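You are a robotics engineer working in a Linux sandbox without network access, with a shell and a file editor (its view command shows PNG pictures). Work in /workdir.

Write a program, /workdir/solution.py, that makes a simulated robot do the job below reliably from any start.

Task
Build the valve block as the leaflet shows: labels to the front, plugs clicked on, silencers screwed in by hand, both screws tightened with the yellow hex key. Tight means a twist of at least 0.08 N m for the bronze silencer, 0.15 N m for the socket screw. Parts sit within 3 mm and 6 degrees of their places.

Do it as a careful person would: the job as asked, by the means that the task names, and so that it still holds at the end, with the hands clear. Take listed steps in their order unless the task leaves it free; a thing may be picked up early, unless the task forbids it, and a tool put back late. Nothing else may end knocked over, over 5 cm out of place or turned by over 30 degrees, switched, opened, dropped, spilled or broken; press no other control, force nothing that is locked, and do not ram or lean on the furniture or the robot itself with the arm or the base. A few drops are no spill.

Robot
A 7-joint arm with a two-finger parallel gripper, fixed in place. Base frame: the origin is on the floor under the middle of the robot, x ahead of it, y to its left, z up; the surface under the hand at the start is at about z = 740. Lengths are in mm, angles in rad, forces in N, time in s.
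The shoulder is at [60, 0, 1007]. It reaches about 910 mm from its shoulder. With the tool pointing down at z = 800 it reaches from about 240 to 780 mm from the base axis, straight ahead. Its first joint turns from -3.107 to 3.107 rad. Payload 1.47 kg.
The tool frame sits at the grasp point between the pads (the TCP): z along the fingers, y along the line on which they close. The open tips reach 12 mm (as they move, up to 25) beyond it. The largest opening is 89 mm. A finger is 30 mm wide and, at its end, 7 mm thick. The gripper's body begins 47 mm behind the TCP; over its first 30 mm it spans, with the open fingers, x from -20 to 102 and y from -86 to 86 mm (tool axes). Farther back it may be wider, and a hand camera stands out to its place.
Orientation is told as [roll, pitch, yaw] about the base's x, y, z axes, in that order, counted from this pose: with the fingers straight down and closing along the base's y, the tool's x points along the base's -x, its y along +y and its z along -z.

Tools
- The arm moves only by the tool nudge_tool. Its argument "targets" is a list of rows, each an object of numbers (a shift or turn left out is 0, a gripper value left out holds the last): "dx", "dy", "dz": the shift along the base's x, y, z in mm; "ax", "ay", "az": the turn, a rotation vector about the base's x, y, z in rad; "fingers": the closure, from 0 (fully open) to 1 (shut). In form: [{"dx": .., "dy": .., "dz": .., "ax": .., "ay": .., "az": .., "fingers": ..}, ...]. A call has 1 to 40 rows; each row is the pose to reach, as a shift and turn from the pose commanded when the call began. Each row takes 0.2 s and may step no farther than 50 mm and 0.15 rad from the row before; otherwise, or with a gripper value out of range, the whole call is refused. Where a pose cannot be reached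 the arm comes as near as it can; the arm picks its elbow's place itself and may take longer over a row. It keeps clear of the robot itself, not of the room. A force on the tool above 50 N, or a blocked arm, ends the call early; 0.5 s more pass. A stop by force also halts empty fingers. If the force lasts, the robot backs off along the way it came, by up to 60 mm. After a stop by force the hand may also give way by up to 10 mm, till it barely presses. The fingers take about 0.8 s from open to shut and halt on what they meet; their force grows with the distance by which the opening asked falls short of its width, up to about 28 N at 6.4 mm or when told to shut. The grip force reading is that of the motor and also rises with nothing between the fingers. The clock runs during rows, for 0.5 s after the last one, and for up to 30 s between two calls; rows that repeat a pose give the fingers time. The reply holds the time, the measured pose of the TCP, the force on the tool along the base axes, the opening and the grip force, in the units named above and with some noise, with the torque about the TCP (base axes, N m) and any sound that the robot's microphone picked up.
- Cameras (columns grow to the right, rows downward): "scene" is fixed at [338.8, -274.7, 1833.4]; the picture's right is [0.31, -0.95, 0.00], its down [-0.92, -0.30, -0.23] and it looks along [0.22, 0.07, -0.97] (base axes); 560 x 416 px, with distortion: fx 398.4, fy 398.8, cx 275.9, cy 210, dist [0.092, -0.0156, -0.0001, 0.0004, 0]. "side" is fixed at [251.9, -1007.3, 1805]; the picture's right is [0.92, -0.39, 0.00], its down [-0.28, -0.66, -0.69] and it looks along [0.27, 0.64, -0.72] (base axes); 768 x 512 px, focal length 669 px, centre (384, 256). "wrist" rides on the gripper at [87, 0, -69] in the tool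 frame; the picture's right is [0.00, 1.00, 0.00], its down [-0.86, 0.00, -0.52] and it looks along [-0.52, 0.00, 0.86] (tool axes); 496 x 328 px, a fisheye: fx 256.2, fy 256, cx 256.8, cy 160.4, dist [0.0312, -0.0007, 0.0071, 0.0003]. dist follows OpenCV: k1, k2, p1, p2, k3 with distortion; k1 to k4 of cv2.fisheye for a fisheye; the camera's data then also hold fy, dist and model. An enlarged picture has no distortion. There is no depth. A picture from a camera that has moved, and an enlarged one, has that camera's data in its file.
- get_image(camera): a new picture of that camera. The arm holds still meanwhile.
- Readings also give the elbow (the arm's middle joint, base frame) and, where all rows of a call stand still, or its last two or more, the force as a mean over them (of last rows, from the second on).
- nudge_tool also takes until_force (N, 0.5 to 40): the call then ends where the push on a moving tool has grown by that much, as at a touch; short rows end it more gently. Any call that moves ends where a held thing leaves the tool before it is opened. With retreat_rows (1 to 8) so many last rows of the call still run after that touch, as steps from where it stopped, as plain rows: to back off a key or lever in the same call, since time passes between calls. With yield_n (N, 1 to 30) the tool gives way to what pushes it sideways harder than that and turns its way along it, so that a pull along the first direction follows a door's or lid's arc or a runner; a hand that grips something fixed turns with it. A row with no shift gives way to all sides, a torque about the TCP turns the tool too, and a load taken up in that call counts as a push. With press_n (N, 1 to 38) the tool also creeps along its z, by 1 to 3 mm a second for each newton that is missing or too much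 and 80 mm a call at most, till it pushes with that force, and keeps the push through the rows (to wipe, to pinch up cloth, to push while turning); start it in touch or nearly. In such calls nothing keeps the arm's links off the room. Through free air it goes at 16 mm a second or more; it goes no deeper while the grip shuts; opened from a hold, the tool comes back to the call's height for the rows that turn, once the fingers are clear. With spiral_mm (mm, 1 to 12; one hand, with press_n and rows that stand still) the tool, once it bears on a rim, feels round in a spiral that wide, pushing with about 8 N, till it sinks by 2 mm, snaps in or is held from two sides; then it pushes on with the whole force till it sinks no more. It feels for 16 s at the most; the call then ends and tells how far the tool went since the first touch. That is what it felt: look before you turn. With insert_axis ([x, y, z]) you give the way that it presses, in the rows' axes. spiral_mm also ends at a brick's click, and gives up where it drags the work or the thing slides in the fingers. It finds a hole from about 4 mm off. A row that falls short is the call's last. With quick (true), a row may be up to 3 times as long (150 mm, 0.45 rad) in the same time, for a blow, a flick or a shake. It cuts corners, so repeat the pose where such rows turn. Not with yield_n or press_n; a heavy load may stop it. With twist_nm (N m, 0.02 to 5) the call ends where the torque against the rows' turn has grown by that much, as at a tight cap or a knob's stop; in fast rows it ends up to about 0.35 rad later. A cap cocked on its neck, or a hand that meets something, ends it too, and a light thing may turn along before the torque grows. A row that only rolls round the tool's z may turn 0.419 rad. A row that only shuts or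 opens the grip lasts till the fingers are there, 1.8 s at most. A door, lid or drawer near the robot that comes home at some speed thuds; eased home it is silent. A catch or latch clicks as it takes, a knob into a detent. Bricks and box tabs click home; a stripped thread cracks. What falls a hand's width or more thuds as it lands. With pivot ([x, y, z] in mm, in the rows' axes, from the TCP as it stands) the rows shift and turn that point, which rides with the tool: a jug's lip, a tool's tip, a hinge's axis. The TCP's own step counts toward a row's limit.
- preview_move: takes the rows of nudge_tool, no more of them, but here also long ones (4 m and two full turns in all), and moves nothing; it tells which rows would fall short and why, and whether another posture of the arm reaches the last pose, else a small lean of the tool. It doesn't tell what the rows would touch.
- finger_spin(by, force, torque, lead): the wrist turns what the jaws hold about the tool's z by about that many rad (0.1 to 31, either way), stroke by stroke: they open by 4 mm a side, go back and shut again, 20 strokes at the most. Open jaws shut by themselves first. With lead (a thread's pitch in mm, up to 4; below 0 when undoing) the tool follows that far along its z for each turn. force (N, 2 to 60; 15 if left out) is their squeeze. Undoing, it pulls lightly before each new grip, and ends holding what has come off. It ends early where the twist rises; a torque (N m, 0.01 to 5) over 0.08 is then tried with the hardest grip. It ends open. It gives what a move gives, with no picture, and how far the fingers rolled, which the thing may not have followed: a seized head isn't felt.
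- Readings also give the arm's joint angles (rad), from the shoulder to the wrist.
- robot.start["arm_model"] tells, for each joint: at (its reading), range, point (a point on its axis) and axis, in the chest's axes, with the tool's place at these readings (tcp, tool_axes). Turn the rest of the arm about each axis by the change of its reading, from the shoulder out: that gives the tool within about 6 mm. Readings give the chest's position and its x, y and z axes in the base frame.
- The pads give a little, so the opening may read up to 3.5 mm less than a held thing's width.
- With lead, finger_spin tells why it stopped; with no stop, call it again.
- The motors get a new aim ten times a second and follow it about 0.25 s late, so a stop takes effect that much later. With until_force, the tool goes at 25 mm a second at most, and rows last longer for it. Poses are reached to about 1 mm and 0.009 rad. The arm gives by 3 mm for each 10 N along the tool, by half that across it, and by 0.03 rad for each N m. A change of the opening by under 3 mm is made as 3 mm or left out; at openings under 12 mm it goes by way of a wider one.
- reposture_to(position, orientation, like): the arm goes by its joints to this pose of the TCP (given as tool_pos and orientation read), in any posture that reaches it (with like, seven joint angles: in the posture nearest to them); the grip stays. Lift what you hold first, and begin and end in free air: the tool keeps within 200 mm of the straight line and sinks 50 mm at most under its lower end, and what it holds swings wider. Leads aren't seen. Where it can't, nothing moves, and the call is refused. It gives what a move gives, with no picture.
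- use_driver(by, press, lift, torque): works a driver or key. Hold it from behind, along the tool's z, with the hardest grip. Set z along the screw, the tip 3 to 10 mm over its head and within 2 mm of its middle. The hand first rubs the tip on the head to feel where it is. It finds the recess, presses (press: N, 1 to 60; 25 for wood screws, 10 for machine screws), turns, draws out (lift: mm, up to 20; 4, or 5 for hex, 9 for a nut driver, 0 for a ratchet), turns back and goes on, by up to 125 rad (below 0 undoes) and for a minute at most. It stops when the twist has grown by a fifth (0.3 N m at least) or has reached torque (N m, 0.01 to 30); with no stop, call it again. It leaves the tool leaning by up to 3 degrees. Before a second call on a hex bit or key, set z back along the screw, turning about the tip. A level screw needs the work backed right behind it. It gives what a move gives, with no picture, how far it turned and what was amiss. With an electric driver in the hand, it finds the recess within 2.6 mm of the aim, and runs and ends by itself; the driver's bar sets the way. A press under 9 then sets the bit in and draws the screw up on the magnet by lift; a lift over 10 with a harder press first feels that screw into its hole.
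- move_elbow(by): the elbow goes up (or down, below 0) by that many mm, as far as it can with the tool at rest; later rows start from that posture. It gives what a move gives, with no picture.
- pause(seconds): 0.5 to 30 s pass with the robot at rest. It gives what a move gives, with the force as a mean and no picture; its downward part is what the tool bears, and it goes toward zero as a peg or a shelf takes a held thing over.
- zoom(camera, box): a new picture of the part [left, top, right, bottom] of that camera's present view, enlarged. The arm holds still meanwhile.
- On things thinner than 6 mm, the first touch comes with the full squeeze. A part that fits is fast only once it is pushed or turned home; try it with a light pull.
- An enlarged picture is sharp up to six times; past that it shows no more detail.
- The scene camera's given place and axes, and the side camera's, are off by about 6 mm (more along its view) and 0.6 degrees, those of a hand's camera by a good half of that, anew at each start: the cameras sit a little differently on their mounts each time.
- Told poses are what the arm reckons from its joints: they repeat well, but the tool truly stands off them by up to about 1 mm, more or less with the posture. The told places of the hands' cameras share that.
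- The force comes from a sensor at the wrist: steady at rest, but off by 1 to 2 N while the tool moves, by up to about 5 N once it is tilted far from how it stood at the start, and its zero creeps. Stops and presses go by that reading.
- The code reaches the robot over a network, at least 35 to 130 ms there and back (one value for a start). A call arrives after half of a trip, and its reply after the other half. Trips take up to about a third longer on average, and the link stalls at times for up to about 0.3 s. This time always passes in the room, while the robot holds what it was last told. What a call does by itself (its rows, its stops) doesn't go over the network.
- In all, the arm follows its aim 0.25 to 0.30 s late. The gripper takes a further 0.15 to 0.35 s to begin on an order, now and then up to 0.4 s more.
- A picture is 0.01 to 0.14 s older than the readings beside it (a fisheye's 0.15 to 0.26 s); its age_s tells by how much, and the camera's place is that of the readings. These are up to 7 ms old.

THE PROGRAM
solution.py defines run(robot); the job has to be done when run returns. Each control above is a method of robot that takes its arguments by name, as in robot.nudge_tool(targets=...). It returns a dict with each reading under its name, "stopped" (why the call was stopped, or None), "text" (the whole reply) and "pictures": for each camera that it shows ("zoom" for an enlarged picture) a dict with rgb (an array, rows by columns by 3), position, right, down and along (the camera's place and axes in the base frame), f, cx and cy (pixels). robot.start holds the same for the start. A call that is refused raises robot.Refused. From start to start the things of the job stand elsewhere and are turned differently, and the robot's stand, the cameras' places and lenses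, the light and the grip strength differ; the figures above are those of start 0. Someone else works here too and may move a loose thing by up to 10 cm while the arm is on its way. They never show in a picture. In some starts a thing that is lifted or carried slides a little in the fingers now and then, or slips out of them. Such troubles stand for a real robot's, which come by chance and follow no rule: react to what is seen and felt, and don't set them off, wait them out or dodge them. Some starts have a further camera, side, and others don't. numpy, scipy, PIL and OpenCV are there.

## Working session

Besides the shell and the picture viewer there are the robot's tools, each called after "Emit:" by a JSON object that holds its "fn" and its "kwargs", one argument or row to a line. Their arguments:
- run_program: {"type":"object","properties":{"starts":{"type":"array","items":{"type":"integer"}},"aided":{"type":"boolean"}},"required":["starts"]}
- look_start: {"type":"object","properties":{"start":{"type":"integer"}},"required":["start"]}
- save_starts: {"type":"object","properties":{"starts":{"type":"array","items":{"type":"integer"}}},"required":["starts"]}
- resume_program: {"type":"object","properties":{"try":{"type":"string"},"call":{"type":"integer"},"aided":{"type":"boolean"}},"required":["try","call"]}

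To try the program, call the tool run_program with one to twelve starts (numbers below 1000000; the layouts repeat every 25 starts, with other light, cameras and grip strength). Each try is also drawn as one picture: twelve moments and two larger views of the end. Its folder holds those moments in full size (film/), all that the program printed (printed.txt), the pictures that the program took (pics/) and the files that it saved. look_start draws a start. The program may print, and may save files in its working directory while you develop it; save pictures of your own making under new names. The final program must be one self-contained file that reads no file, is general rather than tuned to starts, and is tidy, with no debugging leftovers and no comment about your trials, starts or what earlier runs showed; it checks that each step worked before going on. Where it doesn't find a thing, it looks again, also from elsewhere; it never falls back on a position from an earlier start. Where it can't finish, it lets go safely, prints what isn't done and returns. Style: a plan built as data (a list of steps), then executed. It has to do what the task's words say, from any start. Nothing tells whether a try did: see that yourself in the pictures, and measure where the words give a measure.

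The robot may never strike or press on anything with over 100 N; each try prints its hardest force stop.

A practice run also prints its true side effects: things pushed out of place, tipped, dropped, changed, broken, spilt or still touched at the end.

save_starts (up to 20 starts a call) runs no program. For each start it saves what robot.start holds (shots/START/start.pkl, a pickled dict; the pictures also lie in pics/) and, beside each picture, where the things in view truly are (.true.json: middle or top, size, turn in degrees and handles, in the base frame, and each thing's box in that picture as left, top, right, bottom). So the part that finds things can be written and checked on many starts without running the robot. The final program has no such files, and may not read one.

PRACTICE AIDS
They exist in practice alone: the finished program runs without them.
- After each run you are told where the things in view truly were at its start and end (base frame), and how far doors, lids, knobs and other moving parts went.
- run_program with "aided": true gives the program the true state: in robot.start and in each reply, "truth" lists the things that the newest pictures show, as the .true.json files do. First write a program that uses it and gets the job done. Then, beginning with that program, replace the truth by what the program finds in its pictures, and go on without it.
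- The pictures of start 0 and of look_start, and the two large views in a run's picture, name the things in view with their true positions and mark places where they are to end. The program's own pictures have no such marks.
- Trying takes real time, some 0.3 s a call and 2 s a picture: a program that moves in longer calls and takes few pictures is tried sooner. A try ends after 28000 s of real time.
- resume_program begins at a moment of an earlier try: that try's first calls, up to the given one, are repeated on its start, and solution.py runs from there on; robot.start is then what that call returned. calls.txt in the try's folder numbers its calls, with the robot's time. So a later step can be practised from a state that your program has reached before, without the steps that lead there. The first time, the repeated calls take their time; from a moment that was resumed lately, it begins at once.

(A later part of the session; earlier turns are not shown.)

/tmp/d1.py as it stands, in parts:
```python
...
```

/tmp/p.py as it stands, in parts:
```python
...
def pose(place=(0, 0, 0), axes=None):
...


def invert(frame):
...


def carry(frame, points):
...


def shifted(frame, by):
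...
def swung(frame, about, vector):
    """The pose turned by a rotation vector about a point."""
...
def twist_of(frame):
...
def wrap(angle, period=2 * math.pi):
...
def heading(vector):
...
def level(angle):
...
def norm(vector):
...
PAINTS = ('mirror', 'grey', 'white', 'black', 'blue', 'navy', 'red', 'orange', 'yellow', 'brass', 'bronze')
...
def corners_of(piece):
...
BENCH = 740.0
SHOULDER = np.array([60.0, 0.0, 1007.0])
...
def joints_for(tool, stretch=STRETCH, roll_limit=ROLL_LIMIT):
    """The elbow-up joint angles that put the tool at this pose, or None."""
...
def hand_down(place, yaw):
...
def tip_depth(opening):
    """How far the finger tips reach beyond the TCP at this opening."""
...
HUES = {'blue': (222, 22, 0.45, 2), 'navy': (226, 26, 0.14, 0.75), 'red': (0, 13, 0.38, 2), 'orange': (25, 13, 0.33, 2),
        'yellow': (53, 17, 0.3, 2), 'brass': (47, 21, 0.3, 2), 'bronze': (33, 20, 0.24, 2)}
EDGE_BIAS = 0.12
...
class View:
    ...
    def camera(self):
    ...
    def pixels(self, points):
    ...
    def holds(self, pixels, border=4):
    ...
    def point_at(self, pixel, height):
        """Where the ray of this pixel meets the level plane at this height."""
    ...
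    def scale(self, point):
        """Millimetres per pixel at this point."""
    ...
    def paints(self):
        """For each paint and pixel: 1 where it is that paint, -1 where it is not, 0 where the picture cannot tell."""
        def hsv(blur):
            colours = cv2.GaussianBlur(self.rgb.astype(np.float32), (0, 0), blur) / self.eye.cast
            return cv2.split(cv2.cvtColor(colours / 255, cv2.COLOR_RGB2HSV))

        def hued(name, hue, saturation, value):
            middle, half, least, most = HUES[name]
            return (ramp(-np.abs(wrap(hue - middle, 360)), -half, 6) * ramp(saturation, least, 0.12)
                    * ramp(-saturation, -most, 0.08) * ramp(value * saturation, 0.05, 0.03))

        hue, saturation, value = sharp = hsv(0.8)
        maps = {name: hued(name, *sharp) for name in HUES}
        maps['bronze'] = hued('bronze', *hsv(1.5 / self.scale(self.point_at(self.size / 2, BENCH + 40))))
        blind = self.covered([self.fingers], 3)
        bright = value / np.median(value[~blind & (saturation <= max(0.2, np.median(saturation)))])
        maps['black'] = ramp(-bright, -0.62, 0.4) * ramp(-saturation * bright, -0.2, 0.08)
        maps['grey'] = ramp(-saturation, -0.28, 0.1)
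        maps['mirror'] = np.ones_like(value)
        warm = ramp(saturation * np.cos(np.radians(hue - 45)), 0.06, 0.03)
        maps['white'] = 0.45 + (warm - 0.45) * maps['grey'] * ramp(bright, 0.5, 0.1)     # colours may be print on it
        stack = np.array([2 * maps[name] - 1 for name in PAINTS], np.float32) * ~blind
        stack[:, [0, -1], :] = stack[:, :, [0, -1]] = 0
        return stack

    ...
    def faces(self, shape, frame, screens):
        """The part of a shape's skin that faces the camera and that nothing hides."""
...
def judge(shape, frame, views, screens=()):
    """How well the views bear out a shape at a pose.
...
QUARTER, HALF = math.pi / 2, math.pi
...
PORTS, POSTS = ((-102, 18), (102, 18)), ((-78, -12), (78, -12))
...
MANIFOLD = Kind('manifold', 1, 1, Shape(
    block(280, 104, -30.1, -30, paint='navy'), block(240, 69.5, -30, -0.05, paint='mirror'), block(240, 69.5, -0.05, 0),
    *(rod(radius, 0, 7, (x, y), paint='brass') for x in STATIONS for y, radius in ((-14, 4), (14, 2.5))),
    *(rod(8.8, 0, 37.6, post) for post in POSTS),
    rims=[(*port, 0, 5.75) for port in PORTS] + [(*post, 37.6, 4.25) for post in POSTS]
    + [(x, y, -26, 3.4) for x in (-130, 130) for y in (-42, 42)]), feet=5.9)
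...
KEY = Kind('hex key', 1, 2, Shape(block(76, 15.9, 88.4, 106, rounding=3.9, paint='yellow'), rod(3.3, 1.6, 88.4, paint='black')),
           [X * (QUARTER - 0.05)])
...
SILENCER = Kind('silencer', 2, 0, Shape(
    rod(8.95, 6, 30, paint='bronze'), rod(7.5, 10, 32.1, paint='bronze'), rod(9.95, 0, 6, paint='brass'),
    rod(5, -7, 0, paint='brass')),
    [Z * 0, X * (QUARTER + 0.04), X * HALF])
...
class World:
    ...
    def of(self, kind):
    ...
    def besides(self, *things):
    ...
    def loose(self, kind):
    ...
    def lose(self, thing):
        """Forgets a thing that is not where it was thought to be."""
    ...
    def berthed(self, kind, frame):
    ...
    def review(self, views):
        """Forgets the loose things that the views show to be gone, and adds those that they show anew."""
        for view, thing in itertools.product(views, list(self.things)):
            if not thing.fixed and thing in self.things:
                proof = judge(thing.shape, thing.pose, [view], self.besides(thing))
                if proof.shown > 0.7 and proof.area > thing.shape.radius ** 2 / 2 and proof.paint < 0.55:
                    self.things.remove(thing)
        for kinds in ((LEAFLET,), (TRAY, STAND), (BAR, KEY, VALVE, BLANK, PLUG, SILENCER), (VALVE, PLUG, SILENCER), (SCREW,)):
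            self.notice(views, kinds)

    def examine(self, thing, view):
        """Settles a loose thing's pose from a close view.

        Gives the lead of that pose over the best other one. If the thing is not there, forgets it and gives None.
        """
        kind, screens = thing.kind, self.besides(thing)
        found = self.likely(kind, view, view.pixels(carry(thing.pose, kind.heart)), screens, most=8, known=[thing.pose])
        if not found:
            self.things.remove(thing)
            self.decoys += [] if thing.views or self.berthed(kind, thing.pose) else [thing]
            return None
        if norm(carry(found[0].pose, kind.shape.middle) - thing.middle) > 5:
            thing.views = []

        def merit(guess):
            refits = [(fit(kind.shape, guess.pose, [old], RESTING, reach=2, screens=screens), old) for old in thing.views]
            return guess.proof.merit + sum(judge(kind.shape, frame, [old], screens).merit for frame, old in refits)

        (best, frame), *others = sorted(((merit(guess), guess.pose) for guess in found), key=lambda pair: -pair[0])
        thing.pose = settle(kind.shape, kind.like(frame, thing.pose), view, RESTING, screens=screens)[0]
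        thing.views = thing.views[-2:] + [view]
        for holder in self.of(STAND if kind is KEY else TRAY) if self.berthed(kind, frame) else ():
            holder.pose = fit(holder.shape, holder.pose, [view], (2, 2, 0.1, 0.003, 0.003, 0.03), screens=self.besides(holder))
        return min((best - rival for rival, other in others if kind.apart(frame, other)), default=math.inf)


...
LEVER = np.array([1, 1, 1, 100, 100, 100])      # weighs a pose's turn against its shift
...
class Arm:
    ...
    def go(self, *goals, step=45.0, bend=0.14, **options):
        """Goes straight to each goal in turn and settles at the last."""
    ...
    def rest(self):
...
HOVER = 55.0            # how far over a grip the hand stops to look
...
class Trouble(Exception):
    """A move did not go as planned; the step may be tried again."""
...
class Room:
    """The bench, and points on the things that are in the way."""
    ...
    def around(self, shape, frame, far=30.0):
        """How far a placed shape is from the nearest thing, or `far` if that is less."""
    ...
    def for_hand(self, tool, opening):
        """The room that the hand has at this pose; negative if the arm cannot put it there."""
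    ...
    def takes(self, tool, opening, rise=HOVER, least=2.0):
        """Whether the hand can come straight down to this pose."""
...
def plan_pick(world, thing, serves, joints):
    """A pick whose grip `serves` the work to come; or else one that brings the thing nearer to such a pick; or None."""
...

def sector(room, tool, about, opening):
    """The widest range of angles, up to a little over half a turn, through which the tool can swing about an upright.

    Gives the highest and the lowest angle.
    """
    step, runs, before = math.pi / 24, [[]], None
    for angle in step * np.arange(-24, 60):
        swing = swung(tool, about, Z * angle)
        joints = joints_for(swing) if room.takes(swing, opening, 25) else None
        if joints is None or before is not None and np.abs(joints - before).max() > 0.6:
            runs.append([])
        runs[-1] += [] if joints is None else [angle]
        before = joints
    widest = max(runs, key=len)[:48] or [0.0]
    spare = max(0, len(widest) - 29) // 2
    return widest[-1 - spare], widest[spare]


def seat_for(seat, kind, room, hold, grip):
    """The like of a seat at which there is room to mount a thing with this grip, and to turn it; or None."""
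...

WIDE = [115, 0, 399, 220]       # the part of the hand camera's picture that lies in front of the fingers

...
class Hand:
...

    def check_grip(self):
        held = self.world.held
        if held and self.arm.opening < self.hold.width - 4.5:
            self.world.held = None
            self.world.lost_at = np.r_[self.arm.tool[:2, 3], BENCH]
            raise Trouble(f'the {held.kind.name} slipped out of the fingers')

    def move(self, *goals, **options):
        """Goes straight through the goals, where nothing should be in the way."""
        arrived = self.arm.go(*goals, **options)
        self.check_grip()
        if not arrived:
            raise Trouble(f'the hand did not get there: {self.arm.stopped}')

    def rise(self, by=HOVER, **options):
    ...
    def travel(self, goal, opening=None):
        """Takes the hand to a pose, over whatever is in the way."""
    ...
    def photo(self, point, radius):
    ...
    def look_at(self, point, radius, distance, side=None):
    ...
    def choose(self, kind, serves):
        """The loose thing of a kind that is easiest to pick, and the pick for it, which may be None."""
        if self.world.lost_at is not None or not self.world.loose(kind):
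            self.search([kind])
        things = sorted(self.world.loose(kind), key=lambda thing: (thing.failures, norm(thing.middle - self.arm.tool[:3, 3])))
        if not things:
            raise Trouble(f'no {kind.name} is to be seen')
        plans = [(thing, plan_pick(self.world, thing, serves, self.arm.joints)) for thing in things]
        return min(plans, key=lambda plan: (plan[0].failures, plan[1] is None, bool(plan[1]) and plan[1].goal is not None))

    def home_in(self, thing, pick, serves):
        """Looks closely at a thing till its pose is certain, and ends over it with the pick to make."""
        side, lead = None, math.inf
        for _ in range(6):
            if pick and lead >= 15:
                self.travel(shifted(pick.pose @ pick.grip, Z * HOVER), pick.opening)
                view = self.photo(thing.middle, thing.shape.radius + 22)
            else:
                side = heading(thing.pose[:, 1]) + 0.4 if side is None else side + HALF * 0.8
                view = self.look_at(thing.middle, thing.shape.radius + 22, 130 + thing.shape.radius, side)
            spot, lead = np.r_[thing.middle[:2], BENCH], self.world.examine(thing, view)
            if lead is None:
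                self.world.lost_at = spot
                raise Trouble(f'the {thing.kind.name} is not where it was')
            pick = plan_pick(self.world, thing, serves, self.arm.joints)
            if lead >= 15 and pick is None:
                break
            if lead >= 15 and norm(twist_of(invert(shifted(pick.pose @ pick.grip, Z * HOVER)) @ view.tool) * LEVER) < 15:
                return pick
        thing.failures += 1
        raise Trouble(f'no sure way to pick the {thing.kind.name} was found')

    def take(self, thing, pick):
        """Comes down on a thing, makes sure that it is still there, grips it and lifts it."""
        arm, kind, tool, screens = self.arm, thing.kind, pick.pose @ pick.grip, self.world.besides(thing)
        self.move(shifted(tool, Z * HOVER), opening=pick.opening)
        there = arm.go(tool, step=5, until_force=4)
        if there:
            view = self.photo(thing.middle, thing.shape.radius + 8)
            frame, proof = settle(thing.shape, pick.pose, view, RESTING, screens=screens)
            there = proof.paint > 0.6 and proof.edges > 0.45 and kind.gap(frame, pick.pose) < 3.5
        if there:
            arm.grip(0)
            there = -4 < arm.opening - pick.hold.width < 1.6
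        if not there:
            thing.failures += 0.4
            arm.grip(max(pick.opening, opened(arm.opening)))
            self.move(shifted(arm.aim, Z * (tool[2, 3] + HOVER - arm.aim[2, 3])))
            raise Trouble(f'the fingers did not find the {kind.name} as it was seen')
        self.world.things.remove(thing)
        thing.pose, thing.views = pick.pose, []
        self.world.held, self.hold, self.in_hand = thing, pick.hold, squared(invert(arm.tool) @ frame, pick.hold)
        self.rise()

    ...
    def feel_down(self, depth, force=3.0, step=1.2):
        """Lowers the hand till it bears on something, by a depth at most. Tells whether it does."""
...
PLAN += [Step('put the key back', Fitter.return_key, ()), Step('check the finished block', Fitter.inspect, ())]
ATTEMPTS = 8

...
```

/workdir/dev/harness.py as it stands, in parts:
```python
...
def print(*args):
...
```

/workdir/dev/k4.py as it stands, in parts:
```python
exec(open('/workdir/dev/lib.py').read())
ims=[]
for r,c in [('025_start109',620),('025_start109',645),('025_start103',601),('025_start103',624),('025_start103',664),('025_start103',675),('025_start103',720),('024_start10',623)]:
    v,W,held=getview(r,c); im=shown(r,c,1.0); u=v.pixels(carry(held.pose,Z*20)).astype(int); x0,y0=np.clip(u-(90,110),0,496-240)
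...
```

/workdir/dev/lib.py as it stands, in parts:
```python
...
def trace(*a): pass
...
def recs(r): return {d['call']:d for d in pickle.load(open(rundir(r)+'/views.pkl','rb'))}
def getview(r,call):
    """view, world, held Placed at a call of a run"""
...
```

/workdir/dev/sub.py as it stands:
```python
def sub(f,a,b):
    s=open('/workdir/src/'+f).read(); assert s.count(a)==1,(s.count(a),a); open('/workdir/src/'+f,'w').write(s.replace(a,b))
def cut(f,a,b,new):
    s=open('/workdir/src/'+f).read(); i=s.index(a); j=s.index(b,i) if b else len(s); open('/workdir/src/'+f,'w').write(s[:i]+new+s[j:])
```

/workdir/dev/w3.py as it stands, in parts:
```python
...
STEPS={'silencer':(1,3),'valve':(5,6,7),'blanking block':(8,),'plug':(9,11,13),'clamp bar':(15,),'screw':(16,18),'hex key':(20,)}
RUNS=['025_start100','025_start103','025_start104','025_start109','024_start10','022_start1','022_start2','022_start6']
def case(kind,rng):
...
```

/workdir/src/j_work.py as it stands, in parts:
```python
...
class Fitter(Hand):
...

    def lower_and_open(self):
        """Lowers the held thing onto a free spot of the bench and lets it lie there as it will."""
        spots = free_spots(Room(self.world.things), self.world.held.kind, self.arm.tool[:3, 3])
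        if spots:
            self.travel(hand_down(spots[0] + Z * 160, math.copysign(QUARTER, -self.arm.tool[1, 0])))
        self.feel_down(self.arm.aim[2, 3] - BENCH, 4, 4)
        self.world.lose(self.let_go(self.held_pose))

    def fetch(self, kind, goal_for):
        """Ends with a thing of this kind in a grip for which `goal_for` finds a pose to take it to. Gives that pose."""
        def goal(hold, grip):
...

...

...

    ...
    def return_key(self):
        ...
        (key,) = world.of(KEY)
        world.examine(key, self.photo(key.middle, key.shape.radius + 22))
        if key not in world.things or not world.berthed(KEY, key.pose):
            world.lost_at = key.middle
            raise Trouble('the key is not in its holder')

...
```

View /workdir/view/a.png

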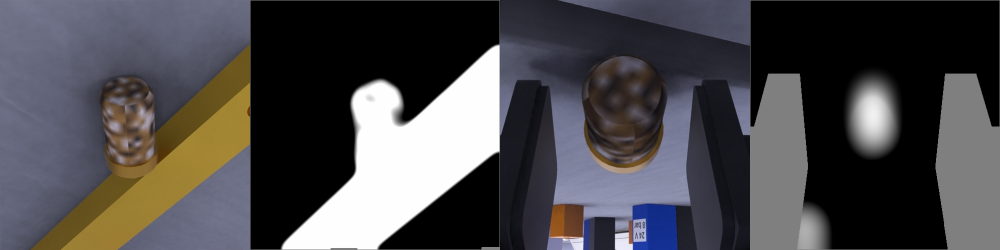

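```bash
cd /workdir; cat > /tmp/d2.py <<'EOF'
exec(open('/workdir/dev/lib.py').read())
import random
for r in ['025_start100','025_start103','025_start104','025_start109','024_start0','024_start3','024_start9','024_start10','022_start1','022_start2','022_start6','027_start112','027_start113','027_start114','027_start115']:
    R=recs(r); A={'bronze':[], 'yellow':[], 'orange':[]}; cs=sorted(R)[9:]; random.seed(0)
    for c in cs[:8]+random.sample(cs,min(14,len(cs))):
        v,W,held=getview(r,c); T=W.things+([held] if held else [])
        for t in T:
            if t.kind.paint in A and v.holds(v.pixels(t.middle)) and judge(t.shape,t.pose,[v],[o for o in T if o is not t]).edges>0.7:
                p,n,pa=v.faces(t.shape,t.pose,[o for o in T if o is not t]+[v.fingers]); p=carry(t.pose,p); n=n@t.pose[:3,:3].T; d=v.camera[:3,3]-p
                k=(pa==PAINTS.index(t.kind.paint))&((n*d).sum(1)>0.6*np.linalg.norm(n,axis=1)*np.linalg.norm(d,axis=1)); u=v.pixels(p[k]); u=u[v.holds(u)].round().astype(int)
                hsv=cv2.cvtColor(cv2.GaussianBlur(v.rgb.astype(np.float32),(0,0),1.5/v.scale(t.middle))/v.eye.cast/255,cv2.COLOR_RGB2HSV)
                A[t.kind.paint].append(hsv[u[:,1],u[:,0]])
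    print(r[4:],*('| %s h%s s%s'%(k[0],np.percentile(wrap(np.vstack(a)[:,0],360),[5,50,95]).round().astype(int),np.percentile(np.vstack(a)[:,1],[5,50,95]).round(2)) for k,a in A.items() if a))
EOF
python3 /tmp/d2.py
```

```text
start100 | b h[28 30 34] s[0.21 0.34 0.49] | y h[45 46 50] s[0.64 0.71 0.75] | o h[21 27 31] s[0.44 0.73 0.91]
start103 | b h[22 29 33] s[0.14 0.32 0.46] | y h[41 46 48] s[0.45 0.69 0.72] | o h[20 27 31] s[0.43 0.7  0.87]
start104 | b h[20 28 33] s[0.14 0.33 0.46] | y h[42 44 45] s[0.73 0.74 0.8 ] | o h[20 28 32] s[0.42 0.73 0.9 ]
start109 | b h[27 31 34] s[0.19 0.34 0.47] | y h[43 47 49] s[0.35 0.74 0.8 ] | o h[21 27 31] s[0.45 0.73 0.89]
start0 | b h[23 30 32] s[0.17 0.37 0.47]
start3 | b h[21 29 32] s[0.13 0.28 0.46]
start9 | b h[19 28 31] s[0.13 0.27 0.44]
start10 | b h[19 27 31] s[0.13 0.3  0.45] | y h[44 46 51] s[0.42 0.68 0.78] | o h[24 27 28] s[0.47 0.76 0.83]
start1 | b h[20 29 34] s[0.16 0.34 0.51] | o h[23 28 29] s[0.36 0.63 0.79]
start2 | b h[23 30 33] s[0.18 0.33 0.44] | o h[21 26 30] s[0.4  0.67 0.88]
start6 | b h[23 29 32] s[0.14 0.32 0.47] | y h[45 46 47] s[0.35 0.74 0.79] | o h[21 28 29] s[0.41 0.71 0.86]
start112 | b h[23 30 34] s[0.16 0.3  0.5 ] | y h[45 47 48] s[0.37 0.7  0.76]
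start113 | b h[25 30 33] s[0.17 0.32 0.46] | y h[43 43 48] s[0.69 0.76 0.81] | o h[23 27 28] s[0.58 0.78 0.92]
start114 | b h[27 30 34] s[0.17 0.3  0.45] | y h[42 44 49] s[0.56 0.72 0.78] | o h[25 29 30] s[0.47 0.74 0.82]
start115 | b h[21 28 33] s[0.16 0.32 0.49]
```

```bash
cd /workdir && cat > /tmp/e4.py <<'EOF'
exec(open('/workdir/dev/sub.py').read())
sub('d_view.py',"'bronze': (33, 20, 0.24, 2)","'bronze': (27, 12, 0.2, 0.58)")
sub('d_view.py',"""        maps['bronze'] = hued('bronze', *hsv(1.5 / self.scale(self.point_at(self.size / 2, BENCH + 40))))
""","""        distance = max(norm(self.point_at(self.size / 2, BENCH + 40) - self.camera[:3, 3]), 90)
        maps['bronze'] = hued('bronze', *hsv(1.5 * self.focal / distance))      # blurred over its speckles
""")
sub('f_world.py','''        Gives the lead of that pose over the best other one. If the thing is not there, forgets it and gives None.
''','''        Gives the lead of that pose over the best other one, or None if the view does not show the thing.
''')
sub('f_world.py','''            self.things.remove(thing)
            self.decoys += [] if thing.views or self.berthed(kind, thing.pose) else [thing]
''','')
sub('j_work.py','''        world.examine(key, self.photo(key.middle, key.shape.radius + 22))
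        if key not in world.things or not world.berthed(KEY, key.pose):
            world.lost_at = key.middle
''','''        if world.examine(key, self.photo(key.middle, key.shape.radius + 22)) is None or not world.berthed(KEY, key.pose):
            world.lose(key)
''')
sub('i_hand.py','''        if not things:
            raise''','''        if not things:
            self.world.decoys = []
            raise''')
cut('i_hand.py','    def home_in(','    def take(','''    def home_in(self, thing, pick, serves):
        """Looks closely at a thing till its pose is certain, and ends over it with the pick to make."""
        world, side, lead, missed = self.world, None, math.inf, False
        for _ in range(9):
            if pick and lead >= CERTAIN:
                self.travel(shifted(pick.pose @ pick.grip, Z * HOVER), pick.opening)
                view = self.photo(thing.middle, thing.shape.radius + 22)
            else:
                side = heading(thing.pose[:, 1]) + 0.4 if side is None else side + HALF * 0.8
                view = self.look_at(thing.middle, thing.shape.radius + 22, 130 + thing.shape.radius, side)
            lead = world.examine(thing, view)
            if lead is None and missed:
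                world.lose(thing)
                world.decoys += [] if thing.views or world.berthed(thing.kind, thing.pose) else [thing]
                raise Trouble(f'the {thing.kind.name} is not where it was')
            if lead is None:
                lead, missed = 0, True
                continue
            pick = plan_pick(world, thing, serves, self.arm.joints)
            if lead >= CERTAIN and pick is None:
                self.drag(thing)
            elif lead >= CERTAIN and norm(twist_of(invert(shifted(pick.pose @ pick.grip, Z * HOVER)) @ view.tool) * LEVER) < 15:
                return pick
        thing.failures += 1
        raise Trouble(f'no sure way to pick the {thing.kind.name} was found')

    def drag(self, thing):
        """Draws a thing that cannot be picked where it lies into the open, with the shut finger tips on its top."""
        for tool, shift in drags(thing, Room(self.world.besides(thing)), self.arm.joints):
            trace('drag', thing.kind.name, thing.pose, tool, shift)  # dev
            self.travel(shifted(tool, Z * HOVER), 0)
            if not self.arm.go(shifted(tool, Z * 4), step=5, until_force=4):
                return self.rise()
            if self.feel_down(9, 4):
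                self.arm.go(shifted(self.arm.aim, shift), step=4, until_force=20)
                thing.pose, thing.views = shifted(thing.pose, shift), []
            return self.rise()
        thing.failures += 1
        raise Trouble(f'there is no way to get at the {thing.kind.name}')

''')
sub('i_hand.py','''WIDE = [115''','''CERTAIN = 15.0                  # the lead in merit that a thing's pose must have over any other
WIDE = [115''')
sub('i_hand.py','there = proof.paint > 0.6 and proof.edges > 0.45 and','there = proof.paint + proof.edges > 1.1 and proof.edges > 0.45 and')
cut('i_hand.py','    def check_grip(self):','    def move(','''    def check_grip(self):
        held = self.world.held
        if held and self.arm.opening < self.hold.width - 4.5:
            self.arm.rest()
            if self.arm.opening > 3:        # it hangs by a thinner part
                self.hold, self.in_hand = self.hold._replace(width=self.arm.opening), shifted(self.in_hand, Z * 25)
                self.lower_and_open()
            else:
                self.world.held, self.world.lost_at = None, np.r_[self.arm.tool[:2, 3], BENCH]
            raise Trouble(f'the {held.kind.name} slipped out of the fingers')

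''')
s=open('/workdir/src/j_work.py').read(); i=s.index('    def lower_and_open'); j=s.index('    def fetch('); f=s[i:j]
open('/workdir/src/j_work.py','w').write(s[:i]+s[j:])
s=open('/workdir/src/i_hand.py').read(); open('/workdir/src/i_hand.py','w').write(s.rstrip('\n')+'\n\n'+f+'\n')
sub('h_plan.py','''def sector(room''','''def drags(thing, room, joints):
    """Where the shut finger tips can bear on a thing's top, and the shifts that draw it into the open; the best first."""
    kind, heart = thing.kind, carry(thing.pose, thing.kind.heart)
    top = np.r_[heart[:2], carry(thing.pose, corners_of(kind.shape.pieces[0]))[:, 2].max()]
    rolling = np.cross(thing.pose[:3, 2], Z) * (not kind.folds)     # the way in which it would roll from under the tips
    shifts = [35 * (way - 0.65 * rolling * (rolling @ way)) for way in map(level, np.arange(16) * math.pi / 8)]
    tight = min(room.around(kind.shape, thing.pose), 3) - 0.5

    def gain(shift):
        reach = norm((heart + shift - SHOULDER)[:2])
        return room.around(kind.shape, shifted(thing.pose, shift), 45) - 0.2 * abs(reach - 480) - 0.1 * shift @ thing.pose[:3, 2]

    found = []
    for yaw, aside, lean in itertools.product(np.arange(24) * math.pi / 12, (0, -11, 11), (0, 0.5)):
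        tool = hand_down(top + aside * level(yaw) + Z * tip_depth(0), yaw)
        tool = swung(tool, top, np.cross(level(heading(top - SHOULDER)), Z) * lean)
        if room.takes(tool, 0, least=1.5):
            cost = 4 * lean + abs(aside) / 11 - abs(rolling @ level(yaw)) + 0.05 * np.abs(joints_for(tool) - joints).sum()
            found.append((cost - 0.3 * min(room.for_hand(tool, 0), 5), tool))
    for shift in sorted(shifts, key=gain, reverse=True):
        if all(room.around(kind.shape, shifted(thing.pose, shift * share)) > tight for share in (0.3, 0.6, 1)):
            for _, tool in sorted(found, key=lambda pair: pair[0]):
                if all(room.takes(shifted(tool, shift * share), 0, least=1.5) for share in (0.5, 1)):
                    yield tool, shift


def sector(room''')
sub('k_run.py','ATTEMPTS = 8','ATTEMPTS = 10')
EOF
python3 /tmp/e4.py; python3 dev/build.py prod out=/tmp/p.py; python3 /tmp/d1.py | head -3; grep -n "def hand_down" -A6 src/c_kin.py
cat > /tmp/d3.py <<'EOF'
exec(open('/workdir/dev/lib.py').read())
v,W,held=getview('027_start112',73); t=W.loose(SILENCER)[0]; R=Room(W.besides(t)); q=joints_for(v.tool); t0=time.time()
print(t.pose.round(2),R.around(t.shape,t.pose)); tool,shift=next(drags(t,R,q)); print(tool.round(2),shift,time.time()-t0, R.around(t.shape,shifted(t.pose,shift)))
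seat=W.of(MANIFOLD)[0].pose@pose((*PORTS[1],0))
serves=lambda h,g: seat_for(seat,SILENCER,Room([t for t in W.things if t.fixed or t.kind is not SILENCER]),h,g) is not None
for i in range(3):
    tool,shift=next(drags(t,R,q)); t.pose=shifted(t.pose,shift); t0=time.time(); p=plan_pick(W,t,serves,q); print(shift.round(),p and p.hold,time.time()-t0)
EOF
python3 /tmp/d3.py
```

```text
1957 lines
unused: [] []
long lines: 10
[420.6  42.3 749.9] [-0.67 -0.74 -0.04] [626.56   1.     0.94   0.92 267.51]
[410.2  29.4 772.1] [-0. -0. -1.] [602.82   1.     0.93   0.32 -43.03]
[410.   29.5 772.1] [-0. -0. -1.] [604.68   1.     0.94   0.3  -52.7 ]
55:def hand_down(place, yaw):
56-    return pose(place, turn(Z * yaw) @ HAND_DOWN)
57-
58-
59-def tip_depth(opening):
60-    """How far the finger tips reach beyond the TCP at this opening."""
61-    return math.sqrt(55 ** 2 - (opening / 2 - 9) ** 2) - 30
[[   0.11   -0.04   -0.99  639.79]
 [  -0.99   -0.     -0.11 -257.54]
 [   0.      1.     -0.04  749.83]
 [   0.      0.      0.      1.  ]] 0.669169441611925
[[  -0.     -1.      0.    621.92]
 [  -1.      0.      0.   -248.57]
 [   0.      0.     -1.    782.49]
 [   0.      0.      0.      1.  ]] [26.34510966 10.69182978  0.        ] 0.23264551162719727 18.303447850698976
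[26. 11.  0.] Hold(axis=array([1., 0., 0.]), width=19, heart=(0, 0, 23), reach=7, least=1) 1.1617884635925293
[-11.  11.   0.] Hold(axis=array([1., 0., 0.]), width=19, heart=(0, 0, 23), reach=7, least=1) 1.1095912456512451
[-11.  11.   0.] Hold(axis=array([1., 0., 0.]), width=19, heart=(0, 0, 23), reach=7, least=1) 0.9957473278045654
```

```bash
cd /workdir && cat > /tmp/e5.py <<'EOF'
exec(open('/workdir/dev/sub.py').read())
cut('i_hand.py','        for tool, shift in drags(','    def take(','''        tool, shift = next(drags(thing, Room(self.world.besides(thing)), self.arm.joints), (None, None))
        if tool is None:
            thing.failures += 1
            raise Trouble(f'there is no way to get at the {thing.kind.name}')
        trace('drag', thing.kind.name, thing.pose, tool, shift)  # dev
        self.travel(shifted(tool, Z * HOVER), 0)
        if self.arm.go(shifted(tool, Z * 4), step=5, until_force=4) and self.feel_down(9, 4):
            self.arm.go(shifted(self.arm.aim, shift), step=4, until_force=20)
            thing.pose, thing.views = shifted(thing.pose, shift), []
        self.rise()

''')
sub('h_plan.py','way - 0.65 * rolling','way - 0.72 * rolling')
sub('h_plan.py','(0, -11, 11), (0, 0.5)','(0, -6, 6, -11, 11), (0, 0.5)')
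EOF
python3 /tmp/e5.py; python3 /tmp/d3.py | tail -8; python3 dev/build.py skip=2,4,5,6,7,8,9,10,11,12,13,14,17 last=19 exp=dev/x2.py
```

```text
 [   0.      0.      0.      1.  ]] 0.669169441611925
[[  -0.26   -0.97    0.    623.47]
 [  -0.97    0.26    0.   -253.77]
 [   0.      0.     -1.    782.49]
 [   0.      0.      0.      1.  ]] [26.51702668  9.17800896  0.        ] 0.3920402526855469 16.93482061936529
[27.  9.  0.] Hold(axis=array([1., 0., 0.]), width=19, heart=(0, 0, 23), reach=7, least=1) 1.2073943614959717
[ 3. 10.  0.] Hold(axis=array([1., 0., 0.]), width=19, heart=(0, 0, 23), reach=7, least=1) 1.1074559688568115
[-11.   8.   0.] Hold(axis=array([1., 0., 0.]), width=19, heart=(0, 0, 23), reach=7, least=1) 1.0294554233551025
2054 lines
```

Emit:
{"fn": "run_program", "kwargs": {
  "starts": [112,114,115,116]
}}

```text
start 112: the program ran to its end; ended at 506 s after 303 calls; force stops 0; side effects: none; picture: runs/028_start112/film.png
truly, at the start (base frame, mm): air valve middle [698.0, 339.0, 760.0], turned -23.0 degrees; air valve middle [746.0, 254.0, 760.0], turned -84.0 degrees; air valve middle [742.0, 193.0, 760.0], turned -61.0 degrees; blanking block middle [590.0, 419.0, 757.0], turned 105.0 degrees; clamp bar middle [429.0, -239.0, 747.0], turned -100.0 degrees; indicator plug middle [551.0, 216.0, 753.0], turned -54.0 degrees; indicator plug middle [627.0, 245.0, 749.0], turned -74.0 degrees; indicator plug middle [545.0, 77.0, 753.0], turned -124.0 degrees; bronze silencer middle [602.0, -291.0, 778.0], turned -107.0 degrees; socket screw middle [578.0, -371.0, 761.0], turned -107.0 degrees; bronze silencer middle [590.0, -331.0, 778.0], turned -107.0 degrees; socket screw middle [566.0, -411.0, 761.0], turned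 -107.0 degrees; t-handle hex key middle [731.0, -215.0, 801.0], turned -58.0 degrees; parts holder middle [584.0, -351.0, 753.0], turned -107.0 degrees; key holder middle [731.0, -215.0, 766.0], turned -58.0 degrees
truly, at the end (base frame, mm): air valve middle [698.0, 339.0, 760.0], turned -23.0 degrees; air valve middle [746.0, 254.0, 760.0], turned -84.0 degrees; air valve middle [742.0, 193.0, 760.0], turned -61.0 degrees; blanking block middle [590.0, 419.0, 757.0], turned 105.0 degrees; clamp bar middle [629.0, -29.0, 816.0], turned -90.0 degrees; indicator plug middle [551.0, 216.0, 753.0], turned -54.0 degrees; indicator plug middle [627.0, 245.0, 749.0], turned -74.0 degrees; indicator plug middle [545.0, 77.0, 753.0], turned -124.0 degrees; bronze silencer middle [658.0, -132.0, 792.0], turned 154.0 degrees; socket screw middle [628.0, -108.0, 825.0], turned 16.0 degrees; bronze silencer middle [658.0, 72.0, 792.0], turned -171.0 degrees; socket screw middle [628.0, 48.0, 825.0], turned -72.0 degrees; t-handle hex key middle [731.0, -215.0, 801.0], turned -58.0 degrees; key holder middle [731.0, -215.0, 766.0], turned -58.0 degrees; parts holder middle [584.0, -351.0, 753.0], turned -107.0 degrees; leaflet middle [903.0, -20.0, 873.0], turned -91.0 degrees
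[35] start the left silencer in its port: the silencer slipped out of the fingers
[47] start the left silencer in its port: DROPPED on purpose at [ 616. -195.  872.]
[113] start the right silencer in its port: DROPPED on purpose at [ 562. -186.  856.]
[188] start the left screw in its post: DROPPED on purpose at [ 588. -280.  900.]
[242] start the right screw in its post: DROPPED on purpose at [ 555. -154.  895.]
[303] done

start 114: the program ran to its end; ended at 564 s after 326 calls; force stops 0; side effects: none; picture: runs/028_start114/film.png
truly, at the start (base frame, mm): air valve middle [674.0, 271.0, 760.0], turned -108.0 degrees; air valve middle [787.0, 131.0, 760.0], turned 144.0 degrees; air valve middle [658.0, 126.0, 760.0], turned -73.0 degrees; blanking block middle [749.0, 379.0, 757.0], turned -122.0 degrees; clamp bar middle [451.0, 64.0, 747.0], turned -177.0 degrees; indicator plug middle [481.0, 263.0, 749.0], turned 3.0 degrees; indicator plug middle [530.0, 177.0, 753.0], turned -110.0 degrees; indicator plug middle [577.0, 145.0, 753.0], turned -81.0 degrees; bronze silencer middle [517.0, -332.0, 778.0], turned -50.0 degrees; socket screw middle [570.0, -396.0, 761.0], turned -50.0 degrees; bronze silencer middle [544.0, -364.0, 778.0], turned -50.0 degrees; socket screw middle [597.0, -429.0, 761.0], turned -50.0 degrees
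truly, at the end (base frame, mm): air valve middle [674.0, 271.0, 760.0], turned -108.0 degrees; air valve middle [787.0, 131.0, 760.0], turned 144.0 degrees; air valve middle [658.0, 126.0, 760.0], turned -73.0 degrees; blanking block middle [749.0, 379.0, 757.0], turned -122.0 degrees; clamp bar middle [628.0, -80.0, 816.0], turned 90.0 degrees; indicator plug middle [481.0, 263.0, 749.0], turned 3.0 degrees; indicator plug middle [530.0, 177.0, 753.0], turned -110.0 degrees; indicator plug middle [577.0, 145.0, 753.0], turned -81.0 degrees; bronze silencer middle [658.0, -182.0, 792.0], turned 166.0 degrees; socket screw middle [628.0, -158.0, 826.0], turned 67.0 degrees; bronze silencer middle [658.0, 22.0, 792.0], turned -108.0 degrees; socket screw middle [628.0, -2.0, 825.0], turned -96.0 degrees; t-handle hex key middle [723.0, -284.0, 801.0], turned -81.0 degrees; key holder middle [723.0, -284.0, 766.0], turned -81.0 degrees; parts holder middle [557.0, -381.0, 753.0], turned -50.0 degrees; leaflet middle [906.0, -152.0, 873.0], turned -87.0 degrees
[37] start the left silencer in its port: DROPPED on purpose at [ 533. -292.  865.]
[110] start the right silencer in its port: DROPPED on purpose at [ 565. -217.  859.]
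[137] start the right silencer in its port: the silencer slipped out of the fingers
[229] start the left screw in its post: DROPPED on purpose at [ 604. -168.  890.]
[261] start the right screw in its post: the fingers did not find the screw as it was seen
[286] start the right screw in its post: DROPPED on purpose at [ 517. -107.  904.]
[325] done

start 115: the program ran to its end; ended at 429 s after 243 calls; force stops 0; side effects: none; picture: runs/028_start115/film.png
truly, at the start (base frame, mm): air valve middle [669.0, 177.0, 760.0], turned -93.0 degrees; air valve middle [758.0, 95.0, 760.0], turned -100.0 degrees; air valve middle [682.0, 25.0, 760.0], turned 12.0 degrees; blanking block middle [680.0, 297.0, 757.0], turned 123.0 degrees; clamp bar middle [456.0, -55.0, 747.0], turned 156.0 degrees; indicator plug middle [596.0, 144.0, 753.0], turned -106.0 degrees; indicator plug middle [547.0, 126.0, 753.0], turned -112.0 degrees; indicator plug middle [733.0, 23.0, 753.0], turned -79.0 degrees; bronze silencer middle [522.0, -313.0, 778.0], turned -64.0 degrees; socket screw middle [559.0, -389.0, 761.0], turned -64.0 degrees; bronze silencer middle [540.0, -351.0, 778.0], turned -64.0 degrees; socket screw middle [577.0, -427.0, 761.0], turned -64.0 degrees; parts holder middle [550.0, -370.0, 753.0], turned -64.0 degrees
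truly, at the end (base frame, mm): air valve middle [669.0, 177.0, 760.0], turned -93.0 degrees; air valve middle [758.0, 95.0, 760.0], turned -100.0 degrees; air valve middle [682.0, 25.0, 760.0], turned 12.0 degrees; blanking block middle [680.0, 297.0, 757.0], turned 123.0 degrees; clamp bar middle [629.0, -180.0, 816.0], turned 90.0 degrees; indicator plug middle [596.0, 144.0, 753.0], turned -106.0 degrees; indicator plug middle [547.0, 126.0, 753.0], turned -112.0 degrees; indicator plug middle [733.0, 23.0, 753.0], turned -79.0 degrees; bronze silencer middle [658.0, -282.0, 792.0], turned -70.0 degrees; socket screw middle [628.0, -258.0, 825.0], turned 121.0 degrees; bronze silencer middle [658.0, -78.0, 792.0], turned -132.0 degrees; socket screw middle [628.0, -102.0, 826.0], turned -39.0 degrees; parts holder middle [549.0, -369.0, 753.0], turned -64.0 degrees; t-handle hex key middle [702.0, -488.0, 801.0], turned -103.0 degrees; key holder middle [701.0, -488.0, 766.0], turned -103.0 degrees; leaflet middle [893.0, -165.0, 873.0], turned -85.0 degrees
[36] start the left silencer in its port: DROPPED on purpose at [ 584. -206.  877.]
[86] start the right silencer in its port: a pose is out of reach
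[138] start the left screw in its post: DROPPED on purpose at [ 600. -218.  906.]
[192] start the right screw in its post: DROPPED on purpose at [ 585. -238.  892.]
[204] start the right screw in its post: the screw slipped out of the fingers
[243] done

start 116: the program ran to its end; ended at 677 s after 402 calls; force stops 0; side effects: none; picture: runs/028_start116/film.png
truly, at the start (base frame, mm): air valve middle [687.0, 196.0, 760.0], turned -125.0 degrees; air valve middle [711.0, 133.0, 760.0], turned -73.0 degrees; air valve middle [687.0, 22.0, 760.0], turned 169.0 degrees; blanking block middle [593.0, 237.0, 757.0], turned -21.0 degrees; clamp bar middle [430.0, -191.0, 747.0], turned -30.0 degrees; indicator plug middle [531.0, 136.0, 749.0], turned -53.0 degrees; indicator plug middle [473.0, -15.0, 753.0], turned -125.0 degrees; indicator plug middle [582.0, 21.0, 753.0], turned -127.0 degrees; bronze silencer middle [485.0, -338.0, 778.0], turned -97.0 degrees; socket screw middle [475.0, -421.0, 761.0], turned -97.0 degrees; bronze silencer middle [480.0, -380.0, 778.0], turned -97.0 degrees; socket screw middle [470.0, -463.0, 761.0], turned -97.0 degrees
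truly, at the end (base frame, mm): air valve middle [687.0, 196.0, 760.0], turned -125.0 degrees; air valve middle [711.0, 133.0, 760.0], turned -73.0 degrees; air valve middle [687.0, 22.0, 760.0], turned 169.0 degrees; blanking block middle [593.0, 237.0, 757.0], turned -21.0 degrees; clamp bar middle [629.0, -179.0, 816.0], turned -90.0 degrees; indicator plug middle [531.0, 136.0, 749.0], turned -53.0 degrees; indicator plug middle [473.0, -15.0, 753.0], turned -125.0 degrees; indicator plug middle [582.0, 21.0, 753.0], turned -127.0 degrees; bronze silencer middle [658.0, -282.0, 792.0], turned -148.0 degrees; socket screw middle [628.0, -258.0, 826.0], turned -136.0 degrees; bronze silencer middle [658.0, -78.0, 792.0], turned -153.0 degrees; socket screw middle [628.0, -102.0, 826.0], turned 179.0 degrees; t-handle hex key middle [647.0, -392.0, 801.0], turned -97.0 degrees; key holder middle [647.0, -392.0, 766.0], turned -97.0 degrees; parts holder middle [477.0, -401.0, 753.0], turned -97.0 degrees; leaflet middle [891.0, -108.0, 873.0], turned -81.0 degrees
[37] start the left silencer in its port: DROPPED on purpose at [ 562. -223.  871.]
[89] start the right silencer in its port: a pose is out of reach
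[156] start the left screw in its post: DROPPED on purpose at [ 507. -378.  899.]
[254] start the left screw in its post: no grip on the screw would serve
[317] start the right screw in its post: DROPPED on purpose at [ 543. -267.  905.]
[332] start the right screw in its post: the fingers did not find the screw as it was seen
[340] start the right screw in its post: the fingers did not find the screw as it was seen
[402] done
```

```bash
cd /workdir; L(){ awk -v a=$2 -v b=$3 '$1>=a && $1<=b' runs/$1/log.txt | sed 's/stopped in row [0-9]*: the //' | cut -c1-${4:-170}; }; L 028_start115 68 100 | grep -v " base \| over \|held"; echo; L 028_start116 156 275 | grep -v " base \| over \|held"; L 028_start116 317 372 | grep -v " base \| over \|held"
```

```text
  70  151.2 before closing P(a605 s1.00 p0.92 e0.86 m220) 0.249
  81  167.3 examined silencer <[ 403.  -367.7  749.8] yaw 1.96 zz -0.04> P(a653 s1.00 p0.95 e0.86 m253) []
  81  167.3 pick silencer <[ 403.  -367.7  749.8] yaw 1.96 zz -0.04> 19 <[ 0.  20.4 31.2] yaw 1.57 zz -0.82> None
  84  172.7 before closing P(a664 s1.00 p0.91 e0.86 m249) 0.241
  86  176.3 !! start the right silencer in its port: a pose is out of reach
  93  190.2 rim 0.047 force on the tool changed by as much as was asked
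  98  197.0 tap [0. 0. 0.] [-0.05  0.86  4.04] [ 0.4  1.5 -1.2]
  98  197.0 home 4.098 False
 100  199.7 wind 0.393 -0.068 [-2.1  3.3  0.4] None

 156  270.2 !! start the left screw in its post: DROPPED on purpose at [ 507. -378.  899.]
 159  273.3 noticed screw <[ 594.  -378.1  746.3] yaw -2.72 zz 0.15> P(a239 s1.00 p0.98 e0.81 m91)
 162  302.9 examined screw <[ 593.1 -375.4  748. ] yaw -2.95 zz -1.00> P(a179 s1.00 p0.96 e0.78 m81) [(1, 0)]
 166  311.9 examined screw <[ 592.7 -375.6  748. ] yaw 0.02 zz -1.00> P(a211 s1.00 p0.91 e0.85 m101) [(179, 29)]
 166  311.9 pick screw <[ 592.7 -375.6  748. ] yaw 1.47 zz -1.00> 13 <[  0.   -2.1 -20.2] yaw -1.57 zz 1.00> <[ 539.  -276.8  749.6] yaw -2.85 zz -0.54>
 169  317.0 before closing P(a239 s1.00 p0.56 e0.80 m86) 0.527
 182  337.5 examined screw <[ 535.3 -263.1  746.3] yaw 0.18 zz 0.15> P(a252 s1.00 p0.91 e0.80 m87) [(81, 26), (94, 29)]
 185  341.5 examined screw <[ 534.9 -263.1  746.3] yaw -2.96 zz 0.15> P(a221 s1.00 p0.89 e0.83 m84) []
 185  341.5 pick screw <[ 534.9 -263.1  746.4] yaw -2.96 zz 0.15> 13 <[  0.  -23.2  13. ] yaw 1.57 zz -0.64> <[ 540. -240.  757.] yaw -0.39 zz 1.00>
 188  346.8 before closing P(a169 s1.00 p0.93 e0.90 m75) 0.627
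 201  367.9 examined screw <[ 540.6 -240.   757. ] yaw -0.60 zz 1.00> P(a215 s1.00 p0.97 e0.94 m111) [(1, 0)]
 201  367.9 pick screw <[ 540.6 -240.   757. ] yaw 0.65 zz 1.00> 13 <[ 0.  0. 27.] yaw 1.57 zz -1.00> None
 204  372.8 before closing P(a242 s1.00 p0.95 e0.87 m103) 0.169
 214  387.7 examined screw <[ 540.1 -239.8  757. ] yaw -2.36 zz 1.00> P(a215 s1.00 p0.97 e0.94 m111) [(1, 0)]
 214  387.7 pick screw <[ 540.1 -239.8  757. ] yaw 0.79 zz 1.00> 13 <[ 0.  0. 27.] yaw 1.57 zz -1.00> None
 217  392.6 before closing P(a242 s1.00 p0.95 e0.89 m109) 0.209
 224  403.2 rim 3.623 None
 228  410.8 tap [0. 0. 0.] [-0.02 -0.85  0.13] [0.1 0.1 1.1]
 232  415.9 examined screw <[ 469.9 -464.6  766. ] yaw 2.81 zz 1.00> P(a179 s1.00 p0.99 e0.99 m91) [(0, 0)]
 232  415.9 pick screw <[ 469.9 -464.6  766. ] yaw 0.40 zz 1.00> 13 <[ 0.  0. 27.] yaw 1.57 zz -1.00> None
 235  420.9 before closing P(a183 s1.00 p1.00 e0.95 m86) 0.242
 242  429.8 rim 3.661 None
 245  435.8 tap [0. 0. 0.] [-0.14  0.13  0.16] [0.5 0.3 1. ]
 249  441.3 examined screw <[ 469.7 -463.6  766. ] yaw -0.02 zz 1.00> P(a179 s1.00 p0.99 e0.99 m91) [(0, 0)]
 249  441.3 pick screw <[ 469.7 -463.6  766. ] yaw 0.40 zz 1.00> 13 <[ 0.  0. 27.] yaw 1.57 zz -1.00> None
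 252  446.3 before closing P(a183 s1.00 p1.00 e0.95 m86) 0.292
 254  449.2 !! start the left screw in its post: no grip on the screw would serve
 259  455.2 rim 4.187 None
 263  462.7 tap [0. 0. 0.] [ 0.09 -0.62 -0.15] [0.3 0.3 0.9]
 267  467.7 examined screw <[ 469.8 -464.6  766. ] yaw -2.74 zz 1.00> P(a179 s1.00 p0.99 e0.99 m91) [(0, 0)]
 267  467.7 pick screw <[ 469.7 -464.6  766. ] yaw 0.40 zz 1.00> 13 <[ 0.  0. 27.] yaw 1.57 zz -1.00> None
 270  472.7 before closing P(a183 s1.00 p1.00 e0.94 m85) 0.190
 317  538.5 !! start the right screw in its post: DROPPED on purpose at [ 543. -267.  905.]
 320  541.8 noticed screw <[ 516.9 -271.5  746.3] yaw 1.07 zz 0.15> P(a245 s1.00 p0.87 e0.60 m46)
 323  548.0 examined screw <[ 510.  -268.3  746.3] yaw -2.18 zz 0.15> P(a253 s1.00 p0.93 e0.89 m128) [(76, 29), (78, 29), (102, 31), (117, 27)]
 326  554.4 examined screw <[ 510.3 -268.8  746.3] yaw -2.18 zz 0.15> P(a251 s1.00 p0.93 e0.82 m91) [(4, 0), (214, 31), (267, 26)]
 326  554.4 pick screw <[ 510.4 -268.8  746.3] yaw 1.01 zz 0.15> 13 <[  0.  -25.5   8.8] yaw 1.57 zz -0.26> <[ 500. -240.  757.] yaw 3.14 zz 1.00>
 329  560.0 before closing P(a228 s1.00 p0.93 e0.84 m92) 0.374
 332  565.3 !! start the right screw in its post: the fingers did not find the screw as it was seen
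 334  566.9 examined screw <[ 512.  -270.   746.3] yaw -2.14 zz 0.15> P(a250 s1.00 p0.93 e0.56 m33) [(145, 31), (247, 26)]
 334  566.9 pick screw <[ 512.6 -270.4  746.3] yaw 1.05 zz 0.15> 13 <[  0.  -25.4   8.7] yaw 1.57 zz -0.26> <[ 500. -240.  757.] yaw 3.14 zz 1.00>
 337  572.5 before closing P(a229 s1.00 p0.93 e0.84 m92) 0.306
 340  578.1 !! start the right screw in its post: the fingers did not find the screw as it was seen
 342  579.8 examined screw <[ 510.1 -286.4  746.3] yaw -1.73 zz 0.15> P(a256 s1.00 p0.91 e0.82 m95) []
 345  589.1 examined screw <[ 510.2 -286.5  746.3] yaw -1.73 zz 0.15> P(a243 s1.00 p0.88 e0.82 m87) [(1, 0), (219, 33)]
 345  589.1 pick screw <[ 510.1 -286.5  746.3] yaw 1.41 zz 0.15> 13 <[  0.  -21.6  11.9] yaw 1.57 zz -0.34> <[ 500. -240.  757.] yaw 3.14 zz 1.00>
 348  594.6 before closing P(a215 s1.00 p0.85 e0.83 m83) 0.450
 360  615.1 examined screw <[ 500.9 -240.3  757. ] yaw -3.06 zz 1.00> P(a217 s1.00 p0.96 e0.92 m108) [(1, 0)]
 360  615.1 pick screw <[ 500.9 -240.3  757. ] yaw 1.57 zz 1.00> 13 <[ 0.  0. 27.] yaw 1.57 zz -1.00> None
 363  620.0 before closing P(a243 s1.00 p0.94 e0.92 m115) 0.474
 371  631.9 rim 3.728 None
```

```bash
cd /workdir && L(){ awk -v a=$2 -v b=$3 '$1>=a && $1<=b' runs/$1/log.txt | sed 's/stopped in row [0-9]*: the //' | cut -c1-${4:-170}; }; L 028_start115 84 93;  L 028_start116 80 96; sed -n 85,92p runs/028_start115/calls.txt | tr '\n' ';'; cat src/c_kin.py
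```

```text
  84  172.7 before closing P(a664 s1.00 p0.91 e0.86 m249) 0.241
  86  176.3 !! start the right silencer in its port: a pose is out of reach
  90  183.2 base manifold [-0.07 -0.14  0.07] P(a8733 s0.47 p1.00 e0.85 m555)
  90  183.2 held 0 [ 0.07 -0.11 -0.12][0.001 0.017 0.   ] P(a654 s0.99 p0.37 e0.73 m105) P(a654 s0.99 p0.37 e0.73 m105)
  93  190.2 rim 0.047 force on the tool changed by as much as was asked
  84  162.6 examined silencer <[ 420.4 -279.7  747. ] yaw -0.24 zz 1.00> P(a533 s1.00 p0.97 e0.94 m282) [(0, 0)]
  84  162.6 pick silencer <[ 420.4 -279.7  747. ] yaw 1.31 zz 1.00> 19 <[ 0.  0. 41.] yaw 1.57 zz -1.00> None
  87  167.6 before closing P(a601 s1.00 p0.91 e0.95 m277) 0.206
  89  170.5 !! start the right silencer in its port: a pose is out of reach
  92  176.7 base manifold [ 0.42  0.27 -0.02] P(a6799 s0.36 p0.99 e0.99 m769)
  92  176.7 held 0 [ 0.07 -0.05 -0.01][ 0.001  0.002 -0.   ] P(a581 s0.97 p0.64 e0.88 m205) P(a581 s0.97 p0.64 e0.88 m205)
  95  182.1 rim 0.133 force on the tool changed by as much as was asked
85 175.0 s nudge_tool;86 176.3 s nudge_tool;87 178.3 s nudge_tool;88 181.8 s reposture_to;89 183.2 s nudge_tool;90 183.4 s zoom;91 186.1 s nudge_tool;92 188.2 s nudge_tool;# ---------------------------------------------------------------- the arm's geometry

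BENCH = 740.0
SHOULDER = np.array([60.0, 0.0, 1007.0])
UPPER_ARM, FOREARM = (293.0, 52.5), (342.5, -77.5)      # along each link and across it
WRIST_ACROSS, WRIST_ALONG = 76.0, 246.8                 # from the wrist joint to the TCP
STRETCH = 643.0                                         # farthest the wrist joint is sent from the shoulder
ROLL_LIMIT = 2.9                                        # of the last joint, with room to spare
HAND_DOWN = np.diag([-1.0, 1.0, -1.0])


def joints_for(tool, stretch=STRETCH, roll_limit=ROLL_LIMIT):
    """The elbow-up joint angles that put the tool at this pose, or None."""
    upper, fore = math.hypot(*UPPER_ARM), math.hypot(*FOREARM)
    along = tool[:3, 2]
    root = tool[:3, 3] - WRIST_ALONG * along - SHOULDER
    forearm = np.array([root[0], root[1], 0.0])
    for _ in range(25):
        out = forearm - (forearm @ along) * along
        out /= norm(out) + 1e-9
        wrist = root - WRIST_ACROSS * out
        span = min(max(norm(wrist), 100.0), upper + fore - 1e-3)
        swing = heading(wrist)
        pitch = math.atan2(math.hypot(wrist[0], wrist[1]), wrist[2])
        lift = pitch - math.acos((upper ** 2 + span ** 2 - fore ** 2) / (2 * upper * span))
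        drop = pitch + math.acos((fore ** 2 + span ** 2 - upper ** 2) / (2 * fore * span))
        lift, drop = lift - math.atan2(*UPPER_ARM[::-1]), drop - math.atan2(*FOREARM[::-1])
        before = forearm
        forearm = np.array([math.sin(drop) * math.cos(swing), math.sin(drop) * math.sin(swing), math.cos(drop)])
        if norm(forearm - before) < 1e-3:
            break
    else:
        return None
    bend = math.acos(np.clip(forearm @ along, -1, 1))
    if not 200 < norm(wrist) <= stretch or bend < 0.3:
        return None
    hinge, elbow = np.cross(out, along), np.array([-math.sin(swing), math.cos(swing), 0.0])
    forearm_roll = math.atan2(np.cross(elbow, hinge) @ forearm, elbow @ hinge)
    roll = math.atan2(np.cross(out, tool[:3, 0]) @ along, out @ tool[:3, 0])
    if abs(roll) > roll_limit or abs(forearm_roll) > 1.9:
        return None
    return np.array([swing, lift, 0.0, drop - lift, forearm_roll, bend, roll])


def tool_at(joints):
    """The tool's pose at these joint angles."""
    frame = pose(SHOULDER)
    links = [(Z, (0, 0, 0)), (Y, (0, 0, 0)), (Z, (UPPER_ARM[1], 0, UPPER_ARM[0])),
             (Y, (FOREARM[1], 0, FOREARM[0])), (Z, (0, 0, 0)), (Y, (-WRIST_ACROSS, 0, WRIST_ALONG)), (Z, (0, 0, 0))]
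    for (axis, reach), angle in zip(links, joints):
        frame = frame @ pose(axes=turn(axis * angle)) @ pose(reach)
    return frame @ pose(axes=turn(Z * math.pi))


def hand_down(place, yaw):
    return pose(place, turn(Z * yaw) @ HAND_DOWN)


def tip_depth(opening):
    """How far the finger tips reach beyond the TCP at this opening."""
    return math.sqrt(55 ** 2 - (opening / 2 - 9) ** 2) - 30
```

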